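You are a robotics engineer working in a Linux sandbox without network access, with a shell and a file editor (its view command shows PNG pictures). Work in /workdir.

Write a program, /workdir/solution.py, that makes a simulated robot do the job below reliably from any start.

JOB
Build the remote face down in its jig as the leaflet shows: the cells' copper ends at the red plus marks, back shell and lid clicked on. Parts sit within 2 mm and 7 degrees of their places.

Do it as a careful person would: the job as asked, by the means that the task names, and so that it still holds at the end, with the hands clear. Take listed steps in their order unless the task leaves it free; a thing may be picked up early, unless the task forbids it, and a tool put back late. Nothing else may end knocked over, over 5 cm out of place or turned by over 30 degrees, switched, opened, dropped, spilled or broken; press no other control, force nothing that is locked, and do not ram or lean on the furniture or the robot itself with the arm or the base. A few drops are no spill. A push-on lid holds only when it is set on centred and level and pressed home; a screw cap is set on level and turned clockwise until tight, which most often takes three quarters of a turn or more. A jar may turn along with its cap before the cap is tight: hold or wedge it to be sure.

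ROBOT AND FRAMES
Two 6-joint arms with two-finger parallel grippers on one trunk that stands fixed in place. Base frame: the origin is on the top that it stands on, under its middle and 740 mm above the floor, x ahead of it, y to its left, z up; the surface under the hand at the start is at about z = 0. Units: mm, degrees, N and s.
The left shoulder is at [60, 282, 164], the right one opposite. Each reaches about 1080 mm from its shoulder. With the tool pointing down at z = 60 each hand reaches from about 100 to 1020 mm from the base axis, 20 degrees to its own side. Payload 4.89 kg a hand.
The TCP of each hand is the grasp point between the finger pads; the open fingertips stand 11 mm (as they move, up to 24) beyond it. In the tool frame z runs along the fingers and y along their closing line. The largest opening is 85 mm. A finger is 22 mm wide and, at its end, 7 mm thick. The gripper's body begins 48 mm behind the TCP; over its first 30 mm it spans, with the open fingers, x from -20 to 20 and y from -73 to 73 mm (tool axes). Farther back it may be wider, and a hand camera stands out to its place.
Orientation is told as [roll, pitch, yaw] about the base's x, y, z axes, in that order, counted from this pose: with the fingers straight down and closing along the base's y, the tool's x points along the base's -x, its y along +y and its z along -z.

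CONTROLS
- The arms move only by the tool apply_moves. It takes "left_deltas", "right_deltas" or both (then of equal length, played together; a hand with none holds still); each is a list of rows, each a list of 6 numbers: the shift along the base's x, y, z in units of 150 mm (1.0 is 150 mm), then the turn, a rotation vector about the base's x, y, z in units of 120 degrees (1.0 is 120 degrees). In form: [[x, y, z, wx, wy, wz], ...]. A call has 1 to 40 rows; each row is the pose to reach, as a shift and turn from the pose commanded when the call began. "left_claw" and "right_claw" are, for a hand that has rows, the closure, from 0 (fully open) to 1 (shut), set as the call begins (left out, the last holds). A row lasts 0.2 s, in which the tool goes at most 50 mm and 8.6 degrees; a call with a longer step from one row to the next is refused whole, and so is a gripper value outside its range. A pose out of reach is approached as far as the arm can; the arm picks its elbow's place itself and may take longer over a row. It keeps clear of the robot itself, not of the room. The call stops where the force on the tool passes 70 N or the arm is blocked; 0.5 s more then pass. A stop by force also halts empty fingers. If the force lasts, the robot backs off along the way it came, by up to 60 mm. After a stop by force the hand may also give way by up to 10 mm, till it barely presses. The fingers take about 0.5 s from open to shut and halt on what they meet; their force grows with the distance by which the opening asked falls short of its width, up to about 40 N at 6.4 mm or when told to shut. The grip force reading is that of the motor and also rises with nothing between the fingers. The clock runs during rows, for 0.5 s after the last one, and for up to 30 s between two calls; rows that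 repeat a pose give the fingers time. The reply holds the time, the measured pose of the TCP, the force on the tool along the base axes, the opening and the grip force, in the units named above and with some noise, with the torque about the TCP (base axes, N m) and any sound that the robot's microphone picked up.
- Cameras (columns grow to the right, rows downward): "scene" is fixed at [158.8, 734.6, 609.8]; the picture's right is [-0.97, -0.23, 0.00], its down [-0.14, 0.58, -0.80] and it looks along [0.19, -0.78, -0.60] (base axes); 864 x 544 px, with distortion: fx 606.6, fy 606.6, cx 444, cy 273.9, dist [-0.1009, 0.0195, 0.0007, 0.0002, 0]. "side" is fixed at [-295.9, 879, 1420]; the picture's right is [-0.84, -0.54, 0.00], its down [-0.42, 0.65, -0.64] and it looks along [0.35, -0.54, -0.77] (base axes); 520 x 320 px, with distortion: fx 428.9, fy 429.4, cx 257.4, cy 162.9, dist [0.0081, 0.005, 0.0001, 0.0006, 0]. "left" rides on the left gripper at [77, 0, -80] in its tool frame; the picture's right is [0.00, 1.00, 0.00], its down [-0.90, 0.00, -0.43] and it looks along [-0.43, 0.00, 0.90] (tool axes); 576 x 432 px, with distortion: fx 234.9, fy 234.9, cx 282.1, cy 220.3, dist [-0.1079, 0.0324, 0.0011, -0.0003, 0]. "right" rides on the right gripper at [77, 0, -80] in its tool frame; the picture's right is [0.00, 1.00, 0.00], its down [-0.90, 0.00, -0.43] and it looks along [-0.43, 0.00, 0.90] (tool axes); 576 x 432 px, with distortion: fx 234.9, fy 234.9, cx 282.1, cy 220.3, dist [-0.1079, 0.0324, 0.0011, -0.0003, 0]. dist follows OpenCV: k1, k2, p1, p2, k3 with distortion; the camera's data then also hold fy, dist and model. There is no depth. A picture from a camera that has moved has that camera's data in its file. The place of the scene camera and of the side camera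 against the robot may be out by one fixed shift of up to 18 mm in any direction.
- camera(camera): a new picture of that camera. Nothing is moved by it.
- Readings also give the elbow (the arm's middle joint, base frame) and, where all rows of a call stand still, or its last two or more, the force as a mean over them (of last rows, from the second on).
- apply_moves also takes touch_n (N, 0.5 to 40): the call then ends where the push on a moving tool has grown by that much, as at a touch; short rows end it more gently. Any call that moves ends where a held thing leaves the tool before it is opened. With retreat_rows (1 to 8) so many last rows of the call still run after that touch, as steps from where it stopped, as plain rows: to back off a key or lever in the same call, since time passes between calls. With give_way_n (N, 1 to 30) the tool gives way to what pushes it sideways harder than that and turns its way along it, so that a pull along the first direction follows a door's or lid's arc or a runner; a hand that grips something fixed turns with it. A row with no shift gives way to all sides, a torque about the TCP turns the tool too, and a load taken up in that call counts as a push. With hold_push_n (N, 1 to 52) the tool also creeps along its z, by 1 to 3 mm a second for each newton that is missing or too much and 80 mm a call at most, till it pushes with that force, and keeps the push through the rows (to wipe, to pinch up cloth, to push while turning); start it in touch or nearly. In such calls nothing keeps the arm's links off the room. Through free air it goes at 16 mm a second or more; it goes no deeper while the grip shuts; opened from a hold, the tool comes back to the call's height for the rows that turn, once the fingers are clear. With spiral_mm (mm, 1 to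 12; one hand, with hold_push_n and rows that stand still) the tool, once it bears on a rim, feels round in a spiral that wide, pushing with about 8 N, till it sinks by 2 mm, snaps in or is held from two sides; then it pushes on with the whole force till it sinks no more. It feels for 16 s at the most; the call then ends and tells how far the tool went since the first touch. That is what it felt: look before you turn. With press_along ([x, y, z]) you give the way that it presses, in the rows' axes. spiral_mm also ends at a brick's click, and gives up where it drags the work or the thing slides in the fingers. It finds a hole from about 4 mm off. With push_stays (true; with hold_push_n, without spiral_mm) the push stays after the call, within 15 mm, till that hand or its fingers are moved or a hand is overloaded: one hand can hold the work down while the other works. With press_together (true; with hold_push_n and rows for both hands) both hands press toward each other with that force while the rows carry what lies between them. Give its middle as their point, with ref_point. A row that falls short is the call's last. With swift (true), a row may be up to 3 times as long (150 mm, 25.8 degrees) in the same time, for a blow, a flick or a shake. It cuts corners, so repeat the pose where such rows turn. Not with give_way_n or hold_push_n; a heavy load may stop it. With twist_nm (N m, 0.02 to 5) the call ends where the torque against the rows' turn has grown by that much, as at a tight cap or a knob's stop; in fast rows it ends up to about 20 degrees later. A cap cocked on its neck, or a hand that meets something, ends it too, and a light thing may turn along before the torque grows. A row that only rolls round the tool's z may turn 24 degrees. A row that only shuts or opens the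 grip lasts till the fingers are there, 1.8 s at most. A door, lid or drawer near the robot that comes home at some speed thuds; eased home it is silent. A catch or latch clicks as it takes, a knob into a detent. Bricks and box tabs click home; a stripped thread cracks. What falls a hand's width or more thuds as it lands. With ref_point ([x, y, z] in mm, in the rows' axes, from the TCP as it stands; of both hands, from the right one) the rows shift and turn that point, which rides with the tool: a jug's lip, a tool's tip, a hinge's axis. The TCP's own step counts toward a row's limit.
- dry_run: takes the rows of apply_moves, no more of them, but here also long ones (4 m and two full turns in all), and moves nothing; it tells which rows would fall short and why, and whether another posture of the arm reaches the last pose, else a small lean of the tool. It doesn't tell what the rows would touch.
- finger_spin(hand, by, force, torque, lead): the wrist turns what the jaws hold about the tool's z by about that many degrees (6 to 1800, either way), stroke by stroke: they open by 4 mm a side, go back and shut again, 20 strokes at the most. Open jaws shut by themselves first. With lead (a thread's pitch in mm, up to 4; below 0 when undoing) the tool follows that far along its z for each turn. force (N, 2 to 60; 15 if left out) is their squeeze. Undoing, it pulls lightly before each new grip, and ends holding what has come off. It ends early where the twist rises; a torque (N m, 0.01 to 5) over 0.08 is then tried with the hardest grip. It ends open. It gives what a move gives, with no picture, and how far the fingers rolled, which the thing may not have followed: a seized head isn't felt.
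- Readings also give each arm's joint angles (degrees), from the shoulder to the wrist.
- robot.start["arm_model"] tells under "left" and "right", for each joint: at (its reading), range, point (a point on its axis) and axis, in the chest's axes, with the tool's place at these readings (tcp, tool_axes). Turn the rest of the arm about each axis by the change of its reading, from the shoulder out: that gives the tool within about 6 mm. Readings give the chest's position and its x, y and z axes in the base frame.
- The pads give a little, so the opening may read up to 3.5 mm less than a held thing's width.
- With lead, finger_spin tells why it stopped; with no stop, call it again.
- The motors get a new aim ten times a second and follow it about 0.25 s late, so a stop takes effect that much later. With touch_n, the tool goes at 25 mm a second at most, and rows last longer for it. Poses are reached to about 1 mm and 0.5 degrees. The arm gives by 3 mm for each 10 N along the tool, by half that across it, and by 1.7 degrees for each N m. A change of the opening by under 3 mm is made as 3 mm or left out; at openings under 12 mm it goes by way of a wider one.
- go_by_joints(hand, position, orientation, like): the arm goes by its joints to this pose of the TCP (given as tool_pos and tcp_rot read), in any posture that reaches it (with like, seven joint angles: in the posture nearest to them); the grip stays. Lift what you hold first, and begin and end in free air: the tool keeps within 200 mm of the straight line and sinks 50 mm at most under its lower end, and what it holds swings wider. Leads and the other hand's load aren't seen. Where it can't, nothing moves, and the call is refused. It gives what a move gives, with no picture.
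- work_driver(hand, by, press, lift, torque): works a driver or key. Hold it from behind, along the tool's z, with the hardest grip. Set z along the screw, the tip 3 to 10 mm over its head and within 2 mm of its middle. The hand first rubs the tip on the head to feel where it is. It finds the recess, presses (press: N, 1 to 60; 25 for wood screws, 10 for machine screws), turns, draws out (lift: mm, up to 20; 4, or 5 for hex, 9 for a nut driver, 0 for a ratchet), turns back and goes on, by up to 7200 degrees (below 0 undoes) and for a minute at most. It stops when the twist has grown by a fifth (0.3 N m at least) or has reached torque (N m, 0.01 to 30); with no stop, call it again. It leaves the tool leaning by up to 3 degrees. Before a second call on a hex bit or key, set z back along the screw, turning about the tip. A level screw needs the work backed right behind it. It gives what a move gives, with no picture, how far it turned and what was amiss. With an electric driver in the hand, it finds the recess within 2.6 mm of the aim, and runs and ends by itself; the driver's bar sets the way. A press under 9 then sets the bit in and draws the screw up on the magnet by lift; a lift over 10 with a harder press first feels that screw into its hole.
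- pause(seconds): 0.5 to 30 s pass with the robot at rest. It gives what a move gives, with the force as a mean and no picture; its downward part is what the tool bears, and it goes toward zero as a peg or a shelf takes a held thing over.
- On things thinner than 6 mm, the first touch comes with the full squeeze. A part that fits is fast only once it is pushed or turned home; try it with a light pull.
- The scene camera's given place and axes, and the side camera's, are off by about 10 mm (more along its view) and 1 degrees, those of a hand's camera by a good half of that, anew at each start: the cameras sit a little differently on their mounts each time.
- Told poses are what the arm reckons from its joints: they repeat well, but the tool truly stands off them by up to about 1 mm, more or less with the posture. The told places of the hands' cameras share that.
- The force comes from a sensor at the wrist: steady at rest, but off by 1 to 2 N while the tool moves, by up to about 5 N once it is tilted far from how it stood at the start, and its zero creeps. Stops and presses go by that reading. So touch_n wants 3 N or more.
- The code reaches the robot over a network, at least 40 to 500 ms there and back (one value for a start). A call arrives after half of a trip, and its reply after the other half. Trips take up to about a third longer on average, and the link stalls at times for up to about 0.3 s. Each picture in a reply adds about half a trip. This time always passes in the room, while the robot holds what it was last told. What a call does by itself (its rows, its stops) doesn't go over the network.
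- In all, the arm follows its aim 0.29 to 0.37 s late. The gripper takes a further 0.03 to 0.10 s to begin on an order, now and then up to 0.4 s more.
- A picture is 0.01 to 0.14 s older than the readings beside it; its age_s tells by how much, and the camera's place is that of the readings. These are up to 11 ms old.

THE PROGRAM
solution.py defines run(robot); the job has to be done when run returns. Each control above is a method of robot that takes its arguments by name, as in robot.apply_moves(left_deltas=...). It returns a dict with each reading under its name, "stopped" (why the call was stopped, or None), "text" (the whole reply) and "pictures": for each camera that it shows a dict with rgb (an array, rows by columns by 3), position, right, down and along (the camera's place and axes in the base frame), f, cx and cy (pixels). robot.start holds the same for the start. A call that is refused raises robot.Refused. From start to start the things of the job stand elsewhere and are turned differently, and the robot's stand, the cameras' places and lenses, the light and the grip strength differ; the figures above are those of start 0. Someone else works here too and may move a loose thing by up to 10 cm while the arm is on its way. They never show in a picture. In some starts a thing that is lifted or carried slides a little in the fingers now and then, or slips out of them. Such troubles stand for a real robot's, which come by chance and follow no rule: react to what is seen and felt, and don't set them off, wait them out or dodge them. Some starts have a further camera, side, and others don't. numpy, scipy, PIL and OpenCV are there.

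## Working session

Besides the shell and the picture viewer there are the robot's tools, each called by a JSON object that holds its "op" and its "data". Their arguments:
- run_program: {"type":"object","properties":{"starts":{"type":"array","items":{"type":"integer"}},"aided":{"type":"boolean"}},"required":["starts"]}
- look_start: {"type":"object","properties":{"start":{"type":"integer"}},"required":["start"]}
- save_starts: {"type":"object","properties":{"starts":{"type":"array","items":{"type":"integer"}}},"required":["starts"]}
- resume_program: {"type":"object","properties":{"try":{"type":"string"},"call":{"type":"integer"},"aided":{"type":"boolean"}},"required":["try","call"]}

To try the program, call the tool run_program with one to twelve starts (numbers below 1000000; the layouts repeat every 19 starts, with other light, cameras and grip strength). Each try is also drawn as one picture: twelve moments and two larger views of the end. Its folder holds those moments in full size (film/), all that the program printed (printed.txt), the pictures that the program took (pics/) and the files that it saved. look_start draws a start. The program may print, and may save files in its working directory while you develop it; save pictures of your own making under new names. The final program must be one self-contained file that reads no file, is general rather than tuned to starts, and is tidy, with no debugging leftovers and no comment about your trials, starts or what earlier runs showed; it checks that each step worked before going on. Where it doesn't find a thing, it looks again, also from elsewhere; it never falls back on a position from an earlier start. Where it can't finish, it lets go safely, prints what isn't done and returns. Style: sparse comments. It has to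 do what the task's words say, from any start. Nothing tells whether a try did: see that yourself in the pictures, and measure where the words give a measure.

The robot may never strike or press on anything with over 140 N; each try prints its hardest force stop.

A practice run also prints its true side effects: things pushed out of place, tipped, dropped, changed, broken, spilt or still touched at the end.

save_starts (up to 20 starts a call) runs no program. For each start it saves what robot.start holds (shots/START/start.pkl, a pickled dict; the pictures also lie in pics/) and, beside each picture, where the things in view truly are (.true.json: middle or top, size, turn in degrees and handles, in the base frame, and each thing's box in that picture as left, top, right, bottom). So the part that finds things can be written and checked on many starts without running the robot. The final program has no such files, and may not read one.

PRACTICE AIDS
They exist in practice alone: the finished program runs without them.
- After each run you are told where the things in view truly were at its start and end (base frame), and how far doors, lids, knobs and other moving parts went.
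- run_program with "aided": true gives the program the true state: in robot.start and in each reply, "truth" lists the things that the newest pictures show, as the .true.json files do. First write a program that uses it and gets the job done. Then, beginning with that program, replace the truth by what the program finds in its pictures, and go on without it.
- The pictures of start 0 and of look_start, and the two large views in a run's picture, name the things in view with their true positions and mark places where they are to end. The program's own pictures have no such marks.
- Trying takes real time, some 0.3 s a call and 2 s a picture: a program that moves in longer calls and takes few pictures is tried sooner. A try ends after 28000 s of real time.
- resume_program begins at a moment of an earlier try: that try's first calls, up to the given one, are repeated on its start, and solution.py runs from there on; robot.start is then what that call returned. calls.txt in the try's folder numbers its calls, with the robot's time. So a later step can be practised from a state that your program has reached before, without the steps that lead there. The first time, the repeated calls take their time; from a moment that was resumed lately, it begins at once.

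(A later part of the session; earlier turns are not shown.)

```bash
cd /workdir; cat src/p3_vision.py
```

```text
# ---------------------------------------------------------------- vision

# Colours are logarithms of red / green, blue / green and green. The ranges are counted from the table's colour.
TABLE_HUE = np.array([-0.23, -0.14])
COLOURS = {
    'table': ((-0.13, -0.07, -1.2), (0.07, 0.12, 0.6)),
    'neutral': ((0.13, 0.09, -3.0), (0.3, 0.25, 2.0)),
    'paper': ((0.21, 0.04, 0.15), (0.3, 0.12, 1.0)),
    'dark': ((0.05, -0.05, -9.0), (0.4, 0.35, -0.8)),
    'navy': ((-0.5, 0.38, -1.5), (0.1, 1.2, 0.2)),
    'blue': ((-0.12, 0.26, -0.7), (0.1, 0.5, 1.0)),
    'wood': ((0.42, -0.38, -1.3), (0.58, -0.13, 0.6)),
    'brown': ((0.42, -1.5, -3.0), (1.2, -0.17, 0.6)),
    'green': ((-3.0, -1.5, -1.5), (-0.03, -0.09, 1.0)),
    'orange': ((0.68, -3.0, -1.0), (1.5, -0.38, 1.0)),
    'copper': ((0.64, -1.5, -1.5), (1.1, -0.22, 0.5)),
    'pink': ((0.48, 0.27, -1.2), (1.3, 0.8, 0.6)),
    'bright pink': ((0.48, 0.33, -0.8), (1.05, 0.8, 0.6)),
    'red': ((0.42, 0.06, -3.0), (3.0, 0.6, 0.6)),
}
BLENDS = {'ground': ('table', 'wood'), 'plain': ('ground', 'neutral')}
COLOUR_FADE = (0.08, 0.08, 0.35)
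GRID = 4
RECOGNISED, CONVINCING = 1.1, 1.5


def read(image, pixels):
    return cv2.remap(image, *pixels, cv2.INTER_LINEAR)


class View:
    """A picture of a hand camera with the hand's pose."""

    def __init__(self, picture, hand):
        self.hand, self.tool, self.opening = hand, hand.tool, hand.opening
        self.lens = [float(v) for v in (picture['f'], picture['fy'], picture['cx'], picture['cy'], *picture['dist'])]
        self.rgb = picture['rgb'].astype(np.float32)
        self.gripper = gripper_boxes(self.opening)
        self.grid = np.mgrid[GRID // 2:self.rgb.shape[0]:GRID, GRID // 2:self.rgb.shape[1]:GRID][::-1].transpose(1, 2, 0)

    @property
    def camera(self):
        return self.tool @ self.hand.mount

    def through_lens(self, x, y, depth):
        depth = np.maximum(depth, 1e-3)
        x, y = np.clip(x / depth, -2, 2), np.clip(y / depth, -2, 2)
        fx, fy, cx, cy, k1, k2, p1, p2, k3 = self.lens
        r = x * x + y * y
        s = 1 + r * (k1 + r * (k2 + r * k3)) + 2 * p1 * y + 2 * p2 * x
        return fx * (x * s + p2 * r) + cx, fy * (y * s + p1 * r) + cy

    def project(self, points, camera=None):
        C = self.camera if camera is None else camera
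        return np.stack(self.through_lens(*((points - C[:3, 3]) @ C[:3, :3]).T), -1)

    def pixels(self, poses, points):
        """The columns and rows at which the points are seen, for each of many poses."""
        to_camera = (inv(self.camera) @ poses)[:, :3].transpose(1, 0, 2).astype(np.float32)
        return self.through_lens(*to_camera @ np.c_[points, np.ones(len(points))].T.astype(np.float32))

    def on_plane(self, pixels, z):
        fx, fy, cx, cy, *distortion = self.lens
        K = np.array([[fx, 0, cx], [0, fy, cy], [0, 0, 1]])
        flat = cv2.undistortPoints(np.array(pixels, float).reshape(-1, 1, 2), K, np.array(distortion))[:, 0]
        rays = np.c_[flat, np.ones(len(flat))] @ self.camera[:3, :3].T
        eye = self.camera[:3, 3]
        return eye + rays * ((eye[2] - z) / np.maximum(-rays[:, 2], 0.05))[:, None]

    def hidden(self, points, T, boxes):
        to_local = inv(T)
        return blocked(apply(to_local, points), apply(to_local, self.camera[:3, 3]), boxes)

    def colours(self):
        red, green, blue = np.log(cv2.GaussianBlur(self.rgb, (0, 0), 0.7) + 3).transpose(2, 0, 1)
        colours = np.dstack([red - green, blue - green, green])
        table = colours[(abs(colours[..., :2] - TABLE_HUE) < 0.1).all(2)]
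        return colours - (np.median(table, 0) if len(table) > 5000 else np.r_[TABLE_HUE, np.median(green)]).astype(np.float32)

    def mask(self, chosen):
        return cv2.resize(chosen.reshape(self.grid.shape[:2]).astype(np.float32), self.rgb.shape[1::-1])

    def past_fingers(self):
        hidden = self.hidden(self.on_plane(self.grid, 10), self.tool, self.gripper[:-2] + [-1, 1] * 3)
        return self.mask(~hidden & (self.grid[..., 1].ravel() < 0.9 * len(self.rgb)))

    def free(self):
        """Where the picture shows the bench, and neither the fingers nor the leaflet or a wall."""
        room, ground = self.hand.room, self.on_plane(self.grid, 10)
        return self.past_fingers * self.mask(room.holds(ground) & ~self.hidden(ground, room.leaflet, room.leaflet_boxes + [-8, 8, -5, 0, 0, 0]))

    @functools.lru_cache(maxsize=48)
    def likeness(self, colour, blur=0.0):
        """From 0 to 1, how well each pixel has the colour.

        A 'spot' is anything small that stands out; 'sheen' is a streak that is bluer than both its sides.
        """
        if blur:
            like = cv2.GaussianBlur(self.likeness(colour), (0, 0), blur)
        elif colour in BLENDS:
            like = np.maximum(*map(self.likeness, BLENDS[colour]))
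        elif colour == 'sheen':
            disc = cv2.getStructuringElement(cv2.MORPH_ELLIPSE, (15, 15))
            rise = cv2.morphologyEx(cv2.GaussianBlur(self.colours[..., 1], (0, 0), 1.0), cv2.MORPH_TOPHAT, disc)
            like = np.clip((rise - np.median(rise) - 0.012) / 0.06, 0, 1)
        elif colour == 'spot':
            fine = self.colours * np.float32([2.5, 2.5, 1])
            around = (cv2.medianBlur(np.clip(fine * 32 + 128.5, 0, 255).astype(np.uint8), 17) - np.float32(128)) / 32
            like = np.clip((norm(fine - around) - 0.12) / 0.25, 0, 1)
        else:
            like = 1
            for channel, low, high, fade in zip(cv2.split(self.colours), *COLOURS[colour], COLOUR_FADE):
                like = like * np.clip(1 - np.maximum(low - channel, channel - high) / fade, 0, 1)
        return like.astype(np.float32)

    def sample(self, image, T, points):
        return read(image, self.pixels(T[None], np.array(points, float)))[0]

    def shows(self, model, T):
        return self.sample(self.free, T, model.corners).min() > 0.5

    def match(self, model, poses, blur=0.7, masked=True):
        """How well the colours fit the model at each of the poses, 1 at best."""
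        total, probes = 0, model.probes[model.posture(poses[0])]
        for colour, weight, points in probes:
            pixels = [self.pixels(poses, p) for p in points]
            like = functools.reduce(np.minimum, [read(self.likeness(colour, blur), p) for p in pixels])
            seen = read(self.free if masked else self.past_fingers, pixels[0])
            total = total + weight * (like * seen).sum(1) / np.maximum(seen.sum(1), 0.7 * seen.shape[1])
        return total / sum(max(0, probe[1]) for probe in probes)

    def visible_edges(self, model, T, screens=()):
        """The model's edge samples that are in sight: point, pixel and direction in the picture."""
        point, along, facing, radius = np.split(model.flat_edges if model.lies_flat(T) else model.edges, [3, 6, 9], axis=1)
        ray = apply(inv(T), self.camera[:3, 3]) - point
        side = np.cross(along, ray)
        point = point + radius * side / norm(side)[:, None]
        world = apply(T, point)
        pixel = self.project(world)
        tangent = self.project(apply(T, point + 0.1 * along)) - pixel
        seen = (pixel > 10).all(1) & (pixel < np.array(self.rgb.shape[1::-1]) - 10).all(1) & (norm(tangent) > 0.03)
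        seen &= (facing * ray).sum(1) >= 0.25 * norm(facing) * norm(ray)
        seen &= ~self.hidden(world, T, model.boxes)
        if model.name != 'fingers':
            seen &= ~self.hidden(world, self.tool, self.gripper + [-0.7, 0.7, 0, 0, 0, 0.5])
        for other, at in screens:
            seen &= ~self.hidden(world, at, other.boxes + [-0.5, 0.5] * 3)
        return point[seen], pixel[seen], tangent[seen] / norm(tangent[seen])[:, None]

    def gradients(self):
        smooth = cv2.GaussianBlur(self.rgb, (0, 0), 0.9)
        scale = 8 * (cv2.blur(smooth.mean(2), (7, 7)) + 0.3 * self.rgb.mean())[..., None]
        x, y = (cv2.Sobel(smooth, cv2.CV_32F, *order) / scale for order in ((1, 0), (0, 1)))
        return np.dstack([(y * y).sum(2), -2 * (x * y).sum(2), (x * x).sum(2)])

    def edge_match(self, edges, poses):
        """For each pose, the share of the given edge samples that fall on an edge running their way."""
        point, (tx, ty) = edges[0], edges[2].T
        if len(point) < 5:
            return np.zeros(len(poses))
        yy, xy, xx = cv2.split(read(self.gradients, self.pixels(poses, point)))
        slope = np.sqrt(np.maximum((tx * tx - ty * ty) * (yy - xx) + 2 * tx * ty * xy, 0))
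        return (slope / (slope + 0.1)).mean(1)

    def find_edges(self, model, T, reach, screens=()):
        """For the model's visible edge samples: point, nearest edge pixel, edge normal and weight."""
        point, pixel, tangent = self.visible_edges(model, T, screens)
        if not len(point):
            return point, pixel, tangent, np.zeros(0)
        normal = tangent[:, ::-1] * [1, -1]
        offsets = np.arange(-reach - 1, reach + 1.01, 0.25)
        profile = 0
        for k in (-1, 0, 1):
            at = (pixel[:, None] + normal[:, None] * offsets[:, None] + k * tangent[:, None]).astype(np.float32)
            profile = profile + cv2.remap(self.rgb, at[..., 0], at[..., 1], cv2.INTER_CUBIC) / 3
        slope = 4 * norm(ndimage.gaussian_filter1d(profile, 2.0, axis=1, order=1, mode='nearest'))
        slope /= profile.mean((1, 2))[:, None] + 0.3 * self.rgb.mean()
        inner = offsets[1:-1]
        peak = (slope[:, 1:-1] >= slope[:, :-2]) & (slope[:, 1:-1] > slope[:, 2:]) & (abs(inner) <= reach)
        merit = peak * slope[:, 1:-1] * np.exp(-0.5 * (inner / (0.6 * reach)) ** 2)
        best = merit.argmax(1) + 1
        a, b, c = (slope[np.arange(len(best)), best + k] for k in (-1, 0, 1))
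        shift = offsets[best] + 0.125 * np.clip((a - c) / np.minimum(a - 2 * b + c, -1e-9), -1, 1)
        return point, pixel + normal * shift[:, None], normal, (merit.max(1) > 0) * np.clip((b - 0.03) / 0.15, 0, 1)

    def edge_errors(self, found, T, camera=None):
        point, pixel, normal, _ = found
        return ((self.project(apply(T, point), camera) - pixel) * normal).sum(1)


def solve(errors, weights, x, spread, scale, rounds=3):
    """Robust Gauss-Newton steps with a prior around zero; returns the solution and its covariance."""
    prior = 0.5 / np.asarray(spread, float) ** 2
    for _ in range(rounds):
        e = errors(x)
        J = np.array([(errors(x + 1e-3 * d) - e) * 1e3 for d in np.eye(len(x))]).T
        w = weights / (1 + (e / scale) ** 2)
        H = J.T @ (J * w[:, None]) + np.diag(prior)
        x = x - np.linalg.solve(H, J.T @ (w * e) + prior * x)
    return x, inv(H)


def varied(model, T, axes):
    """A function that shifts T along the axes and turns it about the model's middle."""
    frame = axes.copy()
    frame[:3, 3] = apply(T, model.middle)
    local = inv(frame) @ T
    return lambda x: frame @ twist(x) @ local


def fit_edges(model, guess, views, spread, screens=(), axes=pose(), reaches=(3, 2, 1.5, 1.5)):
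    """Refines a pose; also returns the share of the visible edges that lie where the model has them."""
    at, x = varied(model, guess, axes), np.zeros(6)
    for reach in reaches:
        found = [view.find_edges(model, at(x), reach, screens) for view in views]
        weights = np.concatenate([f[3] for f in found])
        if weights.sum() < 5:
            return guess, 0.0

        def errors(x):
            T = at(x)
            return np.concatenate([view.edge_errors(f, T) for view, f in zip(views, found)])
        x, _ = solve(errors, weights, x, spread, max(0.35, reach / 4), 2)
    return at(x), float(np.mean(weights * np.exp(-0.5 * (errors(x) / 0.5) ** 2)))


def climb(model, guess, score, spread, axes=pose(), rounds=5):
    """Random search for a better pose."""
    at, x, random = varied(model, guess, axes), np.zeros(6), np.random.default_rng(0)
    for k in range(rounds):
        tries = x + random.normal(size=(300, 6)) * spread * 0.6 ** k
        tries[0] = x
        x = tries[score(at(tries)).argmax()]
    return at(x)


def colour_match(model, views, poses, blur=0.7):
    return sum(view.match(model, poses, blur) for view in views) / len(views)


def refine(model, guess, views, spread, screens=()):
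    """Brings a rough pose onto the part by colours and edges; returns a score, 2 at best, and the pose."""
    edges = [view.visible_edges(model, guess, screens) for view in views]
    T = climb(model, guess, lambda poses: sum(view.match(model, poses) + view.edge_match(e, poses)
                                              for view, e in zip(views, edges)), np.array(spread) * (np.array(spread) > 0.6))
    T, quality = fit_edges(model, T, views, spread, screens)
    in_sight = [0.1 + len(e[0]) / (1 + len(view.visible_edges(model, guess)[0])) if screens else 1 for view, e in zip(views, edges)]
    return quality + np.average([view.match(model, T[None])[0] for view in views], weights=in_sight), T


def thinned(points, spacing):
    return points[np.sort(np.unique(np.round(points[:, :2] / spacing) @ [1, 1e5], return_index=True)[1])]


def search(model, views, rests, where=None, count=3, effort=30000):
    """Rough poses, anywhere in the first view, at which the colours suit the model best."""
    turns = twist(np.outer(np.arange(0, 360 / len(model.symmetries), 7.5), np.eye(6)[5]))
    view, starts, scores = views[0], [], []
    for rest in rests:
        colour, _, points = model.probes[model.posture(rest)][0]
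        anchor = points[0][norm(points[0] - model.middle).argmin()]
        like = view.likeness(colour, 0.7) * view.free
        pixels = np.argwhere(like > 0.45)
        if not len(pixels):
            continue
        pixels = pixels[np.argsort(-view.likeness(colour, 1.5)[tuple(pixels.T)])]
        seeds, spacing = thinned(view.on_plane(pixels[:, ::-1], apply(rest, anchor)[2]), 2.0), 2.0
        seeds = seeds[where(seeds)] if where else seeds
        while len(seeds) * len(turns) > effort:
            spacing *= 1.2
            seeds = thinned(seeds, spacing)
        if len(seeds):
            poses = np.repeat((turns @ rest)[None], len(seeds), 0)
            poses[..., :3, 3] += seeds[:, None] - carry(turns @ rest, anchor[None])[:, 0]
            starts.append(poses.reshape(-1, 4, 4))
            scores.append(colour_match(model, views, starts[-1], 1.5))
    if not starts:
        return []
    starts, scores, found = np.concatenate(starts), np.concatenate(scores), []
    while len(found) < count and scores.max() > 0.2:
        best = scores.argmax()
        found.append(climb(model, starts[best], functools.partial(colour_match, model, views), np.array([4, 4, 0, 0, 0, 4]), rounds=4))
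        pixels = view.project(carry(starts, model.middle[None])[:, 0])
        scores[norm(pixels - pixels[best]) < 0.6 * norm(view.project(apply(found[-1], model.corners)) - pixels[best]).max()] = 0
    return found


def recognise(model, views, doubts, guesses=()):
    """The likeliest pose of a part in any of the views, as (score, pose, view).

    Each doubt is (model, pose, penalty): something else is there, or the part was looked for there in vain.
    """
    fits = []
    for view in views:
        def penalty(points):
            return sum(cost * view.hidden(points, T, other.bounds) for other, T, cost in doubts) + np.zeros(len(points))
        for T in [*guesses, *search(model, [view], model.rests, lambda p: penalty(p) == 0),
                  *search(model, [view], model.rests + model.perches, lambda p: penalty(p) > 0, 2)]:
            score, T = refine(model, T, [view], [2, 2, 3, 2, 2, 3])
            score -= penalty(apply(T, model.middle)[None])[0] + model.doubt * (1 + 1.5 * model.lies_flat(T))
            fits.append((score, T, view))
    return max(fits, key=first, default=(0, None, None))


def at_rest(model, T, rest, eye):
    """The pose that looks like T from the eye, but lies as the rest does."""
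    middle, level = apply(T, model.middle), apply(rest, model.middle)
    axis = int(model.posture(rest) != ON_END)
    U = pose(yaw=np.angle(complex(*T[:2, axis]) / complex(*rest[:2, axis]), deg=True)) @ rest
    return shifted(U, *(eye + (middle - eye) * (eye[2] - level[2]) / (eye[2] - middle[2]) - apply(U, model.middle)))


def sunk(model, T, screens):
    """How far the pose has the part inside the table, or its middle inside the work."""
    in_work = lift_over(apply(T, model.middle)[None], [(other.boxes, at) for other, at in screens], 0)
    return max(in_work, -1 - apply(T, model.edges[:, :3])[:, 2].min())


def borrowed(model, T, view, screens):
    """The share of the part's edges that fall on edges of the work."""
    _, pixel, tangent = view.visible_edges(model, T, screens)
    _, known, along = (np.vstack(column) for column in zip(*(view.visible_edges(other, at) for other, at in screens if other in (JIG, BACK))))
    offset = pixel[:, None] - known
    same = (abs(tangent @ along.T) > 0.97) & (norm(offset) < 9) & (abs((offset * along[:, ::-1] * [1, -1]).sum(2)) < 2.5)
    return same.any(1).sum() / max(1, len(pixel))


def after_fall(model, guess, views, screens):
    """Fits of a part that lies near the guess, but may have landed at any height, tilted, flat or upside down."""
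    middle, reach, fits = apply(guess, model.middle), 25 + norm(model.high - model.middle), []

    def promise(T):
        return sum(view.match(model, T[None])[0] + view.edge_match(view.visible_edges(model, T, screens), T[None])[0] for view in views)
    lies = {tuple(np.round(rest[2, :3])): rest for rest in model.rests[::-1]}
    for lie in map(model.grounded, [*lies.values(), *model.tumbles]):
        tilted = 0.15 if model.lies_flat(lie) else 0.08
        rough = [T for z in range(0, 36, 4)
                 for T in search(model, views, [shifted(lie, z=z)], lambda p: norm((p - middle)[:, :2]) < reach, 2, 4000)]
        for T in sorted(rough, key=promise)[-3:]:
            for U in [T, model.half_turned(T, 'yaw')][:3 - len(model.symmetries)]:
                for spread, doubt in (([2, 2, 3, 0.2, 0.2, 3], 0.02), ([3, 3, 4, 12, 12, 4], tilted), ([2, 2, 2, 5, 5, 3], tilted)):
                    score, U = refine(model, U, views, spread, screens)
                    fits.append((score - doubt, U))
    return fits


def settle_on(model, guess, views, screens=(), disturbed=False):
    """The best of the ways in which the part may lie at about this place, as (score, pose)."""
    eye, flat = views[0].camera[:3, 3], model.lies_flat(guess)
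    guesses = [guess] if flat or len(model.symmetries) > 1 else [guess, model.half_turned(guess, 'yaw')]
    rests = [rest for rest in model.rests + model.perches if model.posture(rest) == model.posture(guess)] or [model.grounded(UPSIDE_DOWN)]
    fits = [refine(model, at_rest(model, T, rest, eye), views, [2, 2, 0.4, 0.4, 0.4, 3], screens) for T in guesses for rest in rests]
    for T in guesses + [max(fits, key=first)[1]]:
        score, T = refine(model, T, views, [3, 3, 3, 4, 4, 4], screens)
        fits.append((score - (0.15 if len(views) == 1 or flat or model is PLATE else 0.06), T))
    if len(views) > 1 and (disturbed or max(fits, key=first)[0] < CONVINCING):
        fits += after_fall(model, guess, views, screens)
        if model is PLATE and screens:
            fits = [(score - 0.6 * np.mean([borrowed(model, T, view, screens) for view in views]), T) for score, T in fits]
    return max(((score - 0.15 * min(sunk(model, T, screens), 5), T) for score, T in fits), key=first)


def swivelled(guess, view):
    """The circuit board hangs by its round capacitor, and may have turned about it."""
    angles = np.arange(-25, 25.1, 0.25)
    poses = guess @ pose(3) @ twist(np.outer(angles, np.eye(6)[5])) @ pose(-3)
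    return poses[(view.match(BOARD_SIDES, poses, masked=False) - 0.004 * abs(angles)).argmax()]


def track(model, held, view):
    """How a held part sits in the fingers now, given how it sat before."""
    guess = swivelled(view.tool @ held, view) if model is BOARD else view.tool @ held
    edges = view.visible_edges(model, guess)

    def unlikely(poses):
        return 0.006 * norm(carry(poses, model.corners) - apply(guess, model.corners)).mean(1) ** 1.5
    slid = climb(model, guess, lambda poses: view.edge_match(edges, poses) + 0.3 * view.match(model, poses) - unlikely(poses),
                 np.array([4, 0, 3, 0, 7, 0]), view.tool)
    T, quality = fit_edges(model, guess, [view], [1, 0.4, 0.5, 0.7, 2, 0.6], axes=view.tool)
    slid, better = fit_edges(model, slid, [view], [1, 0.4, 1, 0.7, 2, 0.6], axes=view.tool)
    return inv(view.tool) @ (slid if better - unlikely(slid[None])[0] > quality + 0.1 else T)


def cramped(T, view):
    """Whether something stands close to the foot of a part that lies flat on the table or a board."""
    points = [(0, y, -z) for y in np.linspace(-20, 20, 9) for z in (5, 9, 13, 17)]
    ground, seen = view.sample(view.likeness('table' if T[2, 3] < 7 else 'ground'), T, points), view.sample(view.free, T, points)
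    return T[2, 3] < 13 and ((1 - ground) * seen).mean() > 0.1


def bareness(model, T, view, way):
    """How much bare table the view shows on this side of the part; anything else counts against it."""
    swept = np.vstack([apply(T, model.corners)[:, :2], apply(T, model.middle)[:2] + 18 * compass(12)])
    points = np.vstack([np.c_[swept, np.zeros(len(swept))] + distance * way for distance in range(10, 61, 10)])
    seen = view.sample(view.free, pose(), points) * ~view.hidden(points, T, model.bounds)
    return (seen * (view.sample(view.likeness('table', 1.5), pose(), points) - 0.88)).mean()


def table_points(view):
    bare = cv2.erode(view.likeness('table', 2), np.ones((3, 3)))
    points = view.on_plane(view.grid[bare[view.grid[..., 1], view.grid[..., 0]] > 0.6], 0)
    return points[points[:, 0] > 100]


def find_leaflet(views):
    def score(poses):
        return sum(view.match(LEAFLET, poses, 1.5, masked=False) for view in views)
    poses = twist([(x, y, 0, 0, 0, yaw) for x in range(480, 720, 8) for y in range(-300, 301, 40) for yaw in range(-130, -49, 4)])
    T = poses[score(poses).argmax()]
    for _ in range(3):
        T = climb(LEAFLET, T, score, np.array([80, 4, 0, 0, 0, 1.5]), T)
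    return T


def find_jig(view):
    """The best fit of the jig; till the camera's mount is known, the jig may seem higher or lower than it is."""
    rough = [T for z in (-20, -10, 0, 10, 20) for T in search(JIG, [view], [pose(z=z)], count=1, effort=15000)]
    fits = [refine(JIG, U, [view], [5, 5, 5, 2, 2, 2]) for T in rough for U in (T, JIG.half_turned(T, 'yaw'))]
    return max(fits, key=first, default=(0, None))


def fit_mount(hand, views, jig_poses):
    """Finds how the camera truly sits on the hand, from views of the jig and of the fingers."""
    jig = pose(*np.mean([T[:2, 3] for T in jig_poses], 0), 0, yaw_of(jig_poses[0]))
    spread = [20, 20, 0.4, 0.1, 0.1, 5, 10, 10, 10, 2, 2, 2]
    x = np.zeros(12)
    jig_edges = [view.find_edges(JIG, T, 1.5) for view, T in zip(views, jig_poses)]
    finger_edges = []
    for scale, reach in ((30, 0), (3, 0), (0.7, 3), (0.5, 2), (0.35, 1.5), (0.35, 1.5)):
        if reach:
            jig_edges = [view.find_edges(JIG, jig @ twist(x[:6]), reach) for view in views]
            finger_edges = [view.find_edges(finger_model(view.opening), view.tool, reach) for view in views]

        def errors(x):
            T, mount = jig @ twist(x[:6]), NOMINAL_MOUNT @ twist(x[6:])
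            return np.concatenate([v.edge_errors(f, T, v.tool @ mount) for v, f in zip(views, jig_edges)]
                                  + [v.edge_errors(f, v.tool, v.tool @ mount) for v, f in zip(views, finger_edges)])
        weights = np.concatenate([f[3] for f in jig_edges + finger_edges])
        x, _ = solve(errors, weights, x, spread, scale)
        hand.mount = NOMINAL_MOUNT @ twist(x[6:])
    return jig @ twist(x[:6]), float(np.mean(weights * np.exp(-0.5 * (errors(x) / 0.5) ** 2)))
```

```bash
cd /workdir; cat src/p4_motion.py
```

```text
# ---------------------------------------------------------------- arms

SHOULDER_Z, UPPER_ARM, FOREARM, WRIST_LENGTH, WRIST_OFFSET = 164.0, 425.0, 392.0, 242.0, 134.0
ROW_SHIFT, ROW_TURN = 40.0, 8.0
TRAVEL_Z, STANDS_Z, CARRY_GAP = 47.0, 28.0, 6.0
DETOURS = [(0, 0, 0), (70, 0, 0), (-70, 0, 0), (150, 0, 0), (-150, 0, 0), (0, 100, 0), (0, -100, 0),
           (0, 0, 150), (70, 0, 200), (-100, 0, 200)]


def tool_at(x, y, z, yaw=0.0, lean=0.0):
    """A tool pose; a positive lean swings the fingers toward the camera's side."""
    return pose(x, y, z, yaw, lean) @ DOWN


def split_turn(T):
    """A tool's turn about the vertical, and the tilt (rotation vector) that remains."""
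    upright = T @ DOWN
    yaw = yaw_of(upright)
    return yaw, untwist(pose(yaw=-yaw) @ upright)[3:]


def chain(a, b, radius, n):
    return np.c_[np.linspace(a, b, n), np.full(n, radius)]


def gap_between(balls, others):
    return (norm(balls[:, None, :3] - others[:, :3]) - balls[:, None, 3] - others[:, 3]).min()


def backed(T, distance):
    """A tool pose drawn back along its own axis."""
    return T @ pose(z=-distance)


MAST = np.vstack([chain((0, 0, 20), (0, 0, 100), 60, 3), chain((0, 0, 130), (0, 0, 700), -2, 30),
                  chain((-60, 0, 130), (-60, 0, 1000), 20, 30)])


class Link:
    """Passes calls to the robot and keeps its newest readings."""

    def __init__(self, robot):
        self.robot = robot
        self.readings = dict(robot.start)
        self.clicks = 0

    def base(self, name):
        return np.array(self.readings['arm_model'][name]['point'][0][:2])

    def call(self, control, **arguments):
        try:
            reply = getattr(self.robot, control)(**arguments)
        except self.robot.Refused as refusal:
            raise Stuck(f'{control} was refused: {refusal}')
        self.readings.update(reply)
        self.clicks += 'snap' in str(reply.get('heard'))
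        return reply


class Room:
    """What the arms must keep clear of. Until it has been seen, they stay close to their bases."""

    def __init__(self, bases, things=list):
        self.bases, self.things = bases, things
        self.left, self.right, self.front = 500.0, -520.0, 600.0
        self.leaflet, self.leaflet_boxes = pose(525, yaw=-90), LEAFLET.boxes * [3, 3, 1, 1, 1, 1]

    def widen(self, view):
        x, y, _ = table_points(view).T
        if len(x) > 500:
            self.left, self.right = max(self.left, np.sort(y)[-5]), min(self.right, np.sort(y)[5])
            self.front = max(self.front, np.sort(x)[-5])

    def holds(self, points):
        x, y = points[:, 0], points[:, 1]
        off_bases = np.minimum(*(norm(points[:, :2] - base) for base in self.bases)) > 85
        return off_bases & (x > 20) & (x < self.front - 10) & (y > self.right + 10) & (y < self.left - 10)

    def clearance(self, balls):
        p, radius = balls[:, :3], balls[:, 3]
        leaflet = distance_to(apply(inv(self.leaflet), p), self.leaflet_boxes)
        return (np.minimum.reduce([p[:, 1] - self.right, self.front - p[:, 0], leaflet]) - radius).min()


class Hand:
    def __init__(self, link, room, name):
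        self.link, self.room, self.name = link, room, name
        self.side = 1 if name == 'left' else -1
        self.base = link.base(name)
        self.plinth = chain((*self.base, 0), (*self.base, 80), 92, 3)
        self.mount = NOMINAL_MOUNT.copy()
        self.other = None
        self.grip = None
        self.load = None
        self.rest = pose(*self.base, 0, -62 * self.side) @ tool_at(235, -WRIST_OFFSET * self.side, 700)

    def read(self, what):
        return np.array(self.link.readings[f'{self.name}_{what}'], float)

    @property
    def tool(self):
        roll, pitch, yaw = self.read('tcp_rot')
        return pose(*self.read('tool_pos'), yaw, pitch, roll) @ DOWN

    @property
    def opening(self):
        return float(self.read('gripper_width'))

    @property
    def holding(self):
        return abs(self.opening - self.grip.width) < 1.6

    def heading(self, T):
        d = T[:2, 3] - WRIST_LENGTH * T[:2, 2] - self.base
        return np.degrees(np.arctan2(d[1], d[0]) + self.side * np.arcsin(min(1.0, WRIST_OFFSET / norm(d))))

    def wrist_turn(self, T):
        return wrap(split_turn(T)[0] - self.heading(T))

    def arm_balls(self, T):
        """Balls (x, y, z, radius) that cover the arm with its tool at T, or None out of reach."""
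        h = np.radians(self.heading(T))
        ahead, inward = np.array([np.cos(h), np.sin(h), 0]), self.side * np.array([np.sin(h), -np.cos(h), 0])
        shoulder = np.r_[self.base, SHOULDER_Z]
        wrist = T[:3, 3] - WRIST_LENGTH * T[:3, 2]
        link = self.side * np.cross(inward, T[:3, 2])
        knuckle = wrist - 100 * link / norm(link)
        out, up = (knuckle - shoulder) @ ahead, knuckle[2] - SHOULDER_Z
        span = np.hypot(out, up)
        roll = np.degrees(np.arctan2(link @ T[:3, 1], -link @ T[:3, 0]))
        if span > UPPER_ARM + FOREARM - 6 or norm(wrist[:2] - self.base) < 226 or abs(roll) > 170 or norm(link) < 0.55:
            return None
        lift = np.arctan2(out, up) - np.arccos((UPPER_ARM ** 2 + span ** 2 - FOREARM ** 2) / (2 * UPPER_ARM * span))
        elbow = shoulder + UPPER_ARM * (np.sin(lift) * ahead + [0, 0, np.cos(lift)])
        end = knuckle - WRIST_OFFSET * inward
        return np.vstack([chain(shoulder - [0, 0, 140], shoulder + [0, 0, 20], 62, 4),
                          chain(shoulder, shoulder + 155 * inward, 60, 4),
                          chain(shoulder + 138 * inward, elbow + 138 * inward, 50, 8),
                          chain(elbow + 25 * inward, elbow + 147 * inward, 58, 3), chain(elbow, end, 42, 8),
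                          chain(end - 15 * inward, knuckle, 42, 4), chain(knuckle, wrist, 42, 3),
                          chain(wrist - 20 * T[:3, 2], T[:3, 3] - 80 * T[:3, 2], 42, 5)])

    def hand_balls(self, T, opening):
        y, tip = opening / 2, tip_reach(opening)
        balls = [(77, 0, -92, 32), (45, 0, -105, 30)]
        for s in (1, -1):
            balls += [(0, s * (y + 4), tip - 8, 13), (0, s * (y + 8), tip - 28, 16), (0, s * (y + 14), tip - 48, 22),
                      (0, s * (y / 2 + 28), -50, 24)]
        if self.load:
            model, held = self.load
            balls += [(*p, 3) for p in apply(held, model.corners)]
        balls = np.array(balls, float)
        return np.c_[apply(T, balls[:, :3]), balls[:, 3]]

    def clearance(self, T, opening=None, other_at=None):
        """Room to spare with the tool at T; below zero where the pose can't be taken."""
        arm = self.arm_balls(T)
        if arm is None:
            return -np.inf
        hand = self.hand_balls(T, self.opening if opening is None else opening)
        other = self.other.arm_balls(self.other.tool if other_at is None else other_at)
        body = np.vstack([MAST, self.other.plinth] + ([] if other is None else [other + [0, 0, 0, 9]]))
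        balls = np.vstack([arm, hand])
        overhead = np.vstack([arm[8:-5], hand[:2]])
        return min(self.room.clearance(balls), gap_between(balls, body), (overhead[:, 2] - overhead[:, 3]).min() - 25,
                   gap_between(np.vstack([arm[-8:], hand]), np.vstack([self.plinth, arm[:16] + [0, 0, 0, 9]])))

    def between(self, A, B, step=ROW_SHIFT, turn=ROW_TURN, detour=(0, 0, 0)):
        """Poses from A to B; the wrist turns the way that keeps it off its stop."""
        (yaw_a, tilt_a), (yaw_b, tilt_b) = split_turn(A), split_turn(B)
        way, swing = B[:3, 3] - A[:3, 3], wrap(yaw_b - yaw_a)
        if norm(way[:2]) > 30 or abs(swing) > 10:
            swing = self.heading(B) + self.wrist_turn(B) - self.heading(A) - self.wrist_turn(A)
        t = np.linspace(0, 1, 101)[:, None]
        curve = A[:3, 3] + t * way + np.sin(np.pi * t) * detour
        speed = 100 * norm(np.diff(curve, axis=0)).max()
        n = int(np.ceil(max(speed / step, np.hypot(swing, norm(tilt_b - tilt_a)) / turn, 1)))
        return [pose(*(A[:3, 3] + t * way + np.sin(np.pi * t) * np.array(detour)), yaw_a + t * swing)
                @ twist(np.r_[0, 0, 0, tilt_a + t * (tilt_b - tilt_a)]) @ DOWN for t in np.arange(1, n + 1) / n]

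    def underside(self, T):
        """Points of the gripper and its load that may come near the bench."""
        model, held = self.load
        points = [lattice(box, 60) for box in gripper_boxes(self.grip.width)] + [lattice([-42, 42, -42, 42, -280, -150], 45)]
        return apply(T, np.vstack(points + [apply(held, model.hull)]))

    def lift(self, T):
        """How far T has to be raised to pass over what lies on the bench. A load is kept low, so that it can't fall far."""
        if not self.load:
            return max(0.0, TRAVEL_Z - apply(T, patch(-PAD_HALF, PAD_HALF, -20, 20, tip_reach(0), 2, 2))[:, 2].min())
        points = self.underside(T) - [0, 0, CARRY_GAP]
        return max(STANDS_Z - points[:, 2].min(), lift_over(points, self.room.things(), 12))

    def raised(self, T):
        return shifted(T, z=self.lift(T))

    def ways_across(self, A, B):
        """Yields paths from A to B; a load goes beside the work rather than along over it."""
        ways = (self.between(A, B, ROW_SHIFT * (0.6 if self.load else 1), detour=detour) for detour in DETOURS)
        if self.load and norm(B[:2, 3] - A[:2, 3]) > 100:
            things = self.room.things()
            beside = self.between(A, B, 0.7 * ROW_SHIFT, detour=np.r_[(B - A)[:2, 3] / 4 + [70, 0], 0])

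            def exposure(way):
                return sum(lift_over((T @ self.load[1])[None, :3, 3] * [1, 1, 0], things, 10) > 0 for T in way)
            ways = itertools.chain(sorted([next(ways), beside], key=exposure), ways)
        for way in ways:
            lifts = ndimage.maximum_filter1d([self.lift(T) for T in [A] + way], 3)
            yield [shifted(T, z=z) for T, z in zip([A] + way, lifts)]

    def route(self, goal, start=None, other_at=None, opening=None):
        """Poses that lead up, across and down to the goal, or None where every way is blocked."""
        start = self.tool if start is None else start
        A, B = self.raised(start), self.raised(goal)
        ends = min(self.clearance(T, opening, other_at) for T in (A, B))
        best, most = None, min(0.0, self.clearance(A, opening, other_at) - 1)
        for across in self.ways_across(A, B):
            room = min(self.clearance(T, opening, other_at) for T in across[1:])
            if room > most:
                best, most = across, room
            if room >= min(25, ends - 3):
                break
        if best is None:
            return None
        up = self.between(start, best[0], 15) if best[0][2, 3] > start[2, 3] + 0.5 else []
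        down = self.between(best[-1], goal, 15) if best[-1][2, 3] > goal[2, 3] + 0.01 else []
        return up + best[1:] + down

    @staticmethod
    def rows(start, poses):
        rows, turn = [], np.zeros(3)
        for T in poses:
            short = untwist(T @ inv(start))[3:]
            turn = min((short, short * (1 - 360 / max(norm(short), 1e-6))), key=lambda way: norm(way - turn))
            rows.append([*((T[:3, 3] - start[:3, 3]) / 150), *(turn / 120)])
        return rows

    def reaches(self, opening, *routes):
        """Asks the robot whether the arm gets along these routes; wide open fingers may be what hinders it."""
        if not all(routes):
            return False
        poses = [T for route in routes for T in route[::-max(1, len(route) // 8)][::-1]]
        if 'every row is in reach' in self.link.call('dry_run', **{self.name + '_deltas': self.rows(self.tool, poses)})['text']:
            return True
        if self.opening < opening + 8:
            return False
        self.open_to(opening)
        return self.reaches(FULL_OPENING, *routes)

    def play(self, poses, opening=None, **options):
        """Runs through the poses; returns why it was stopped, or None."""
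        if opening is not None:
            options[self.name + '_claw'] = float(np.clip(1 - opening / FULL_OPENING, 0, 1))
        start = self.tool
        while poses:
            n = next((i for i, T in enumerate(poses[:40]) if turn_between(start, T) > 170), 40)
            stopped = self.link.call('apply_moves', **{self.name + '_deltas': self.rows(start, poses[:n])}, **options)['stopped']
            if stopped:
                return stopped
            start, poses = poses[:n][-1], poses[n:]
        return None

    def follow(self, poses, opening=None):
        stopped = self.play(poses + poses[-1:], opening)
        if stopped:
            raise Stuck(stopped)
        if norm(self.tool[:3, 3] - poses[-1][:3, 3]) > 6:
            raise Stuck(f'the {self.name} arm fell short')

    def move(self, goal, step=15.0, opening=None):
        self.follow(self.between(self.tool, goal, step), opening)

    def travel(self, goal, opening=None):
        start = self.tool
        near = norm(goal[:2, 3] - start[:2, 3]) < 8 and turn_between(goal, start) < 15
        poses = self.between(start, goal, 15) if near else self.route(goal, opening=opening)
        if poses is None:
            raise Stuck(f'the {self.name} arm has no free way')
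        self.follow(poses, opening)

    def gently(self, poses, opening=None, **limits):
        """Runs through the poses; tells whether a touch has ended that."""
        stopped = self.play(poses, opening, **limits)
        if stopped and 'as much as was asked' not in stopped:
            raise Stuck(stopped)
        return bool(stopped)

    def feel(self, goal, force, step=3.0, opening=None):
        return self.gently(self.between(self.tool, goal, step) + [goal], opening, touch_n=force)

    def joggle(self, radii, force, lead=(), **limits):
        """Bears down lightly and moves in small circles, so that a caught part drops into its guides."""
        middle = lead[-1] if lead else self.tool
        circles = [shifted(middle, *radius * way) for radius in radii for way in compass(10)]
        self.gently([*lead, *circles, *[middle] * 4], hold_push_n=force, press_along=[0, 0, -1], **limits)

    def open_to(self, opening):
        self.play([self.tool] * 2, opening)

    def release(self):
        self.open_to(self.grip.width + 3)
        self.load = None
        self.move(shifted(self.tool, z=12), 5)

    def look(self):
        return View(self.link.call('camera', camera=self.name)['pictures'][self.name], self)

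    def looking_at(self, target, distance, yaw=0.0, lean=CAMERA_LEAN):
        """The tool pose that has the target on the camera's axis."""
        T = tool_at(0, 0, 0, yaw, lean)
        return shifted(T, *(target - apply(T @ self.mount, [0, 0, distance])))
```

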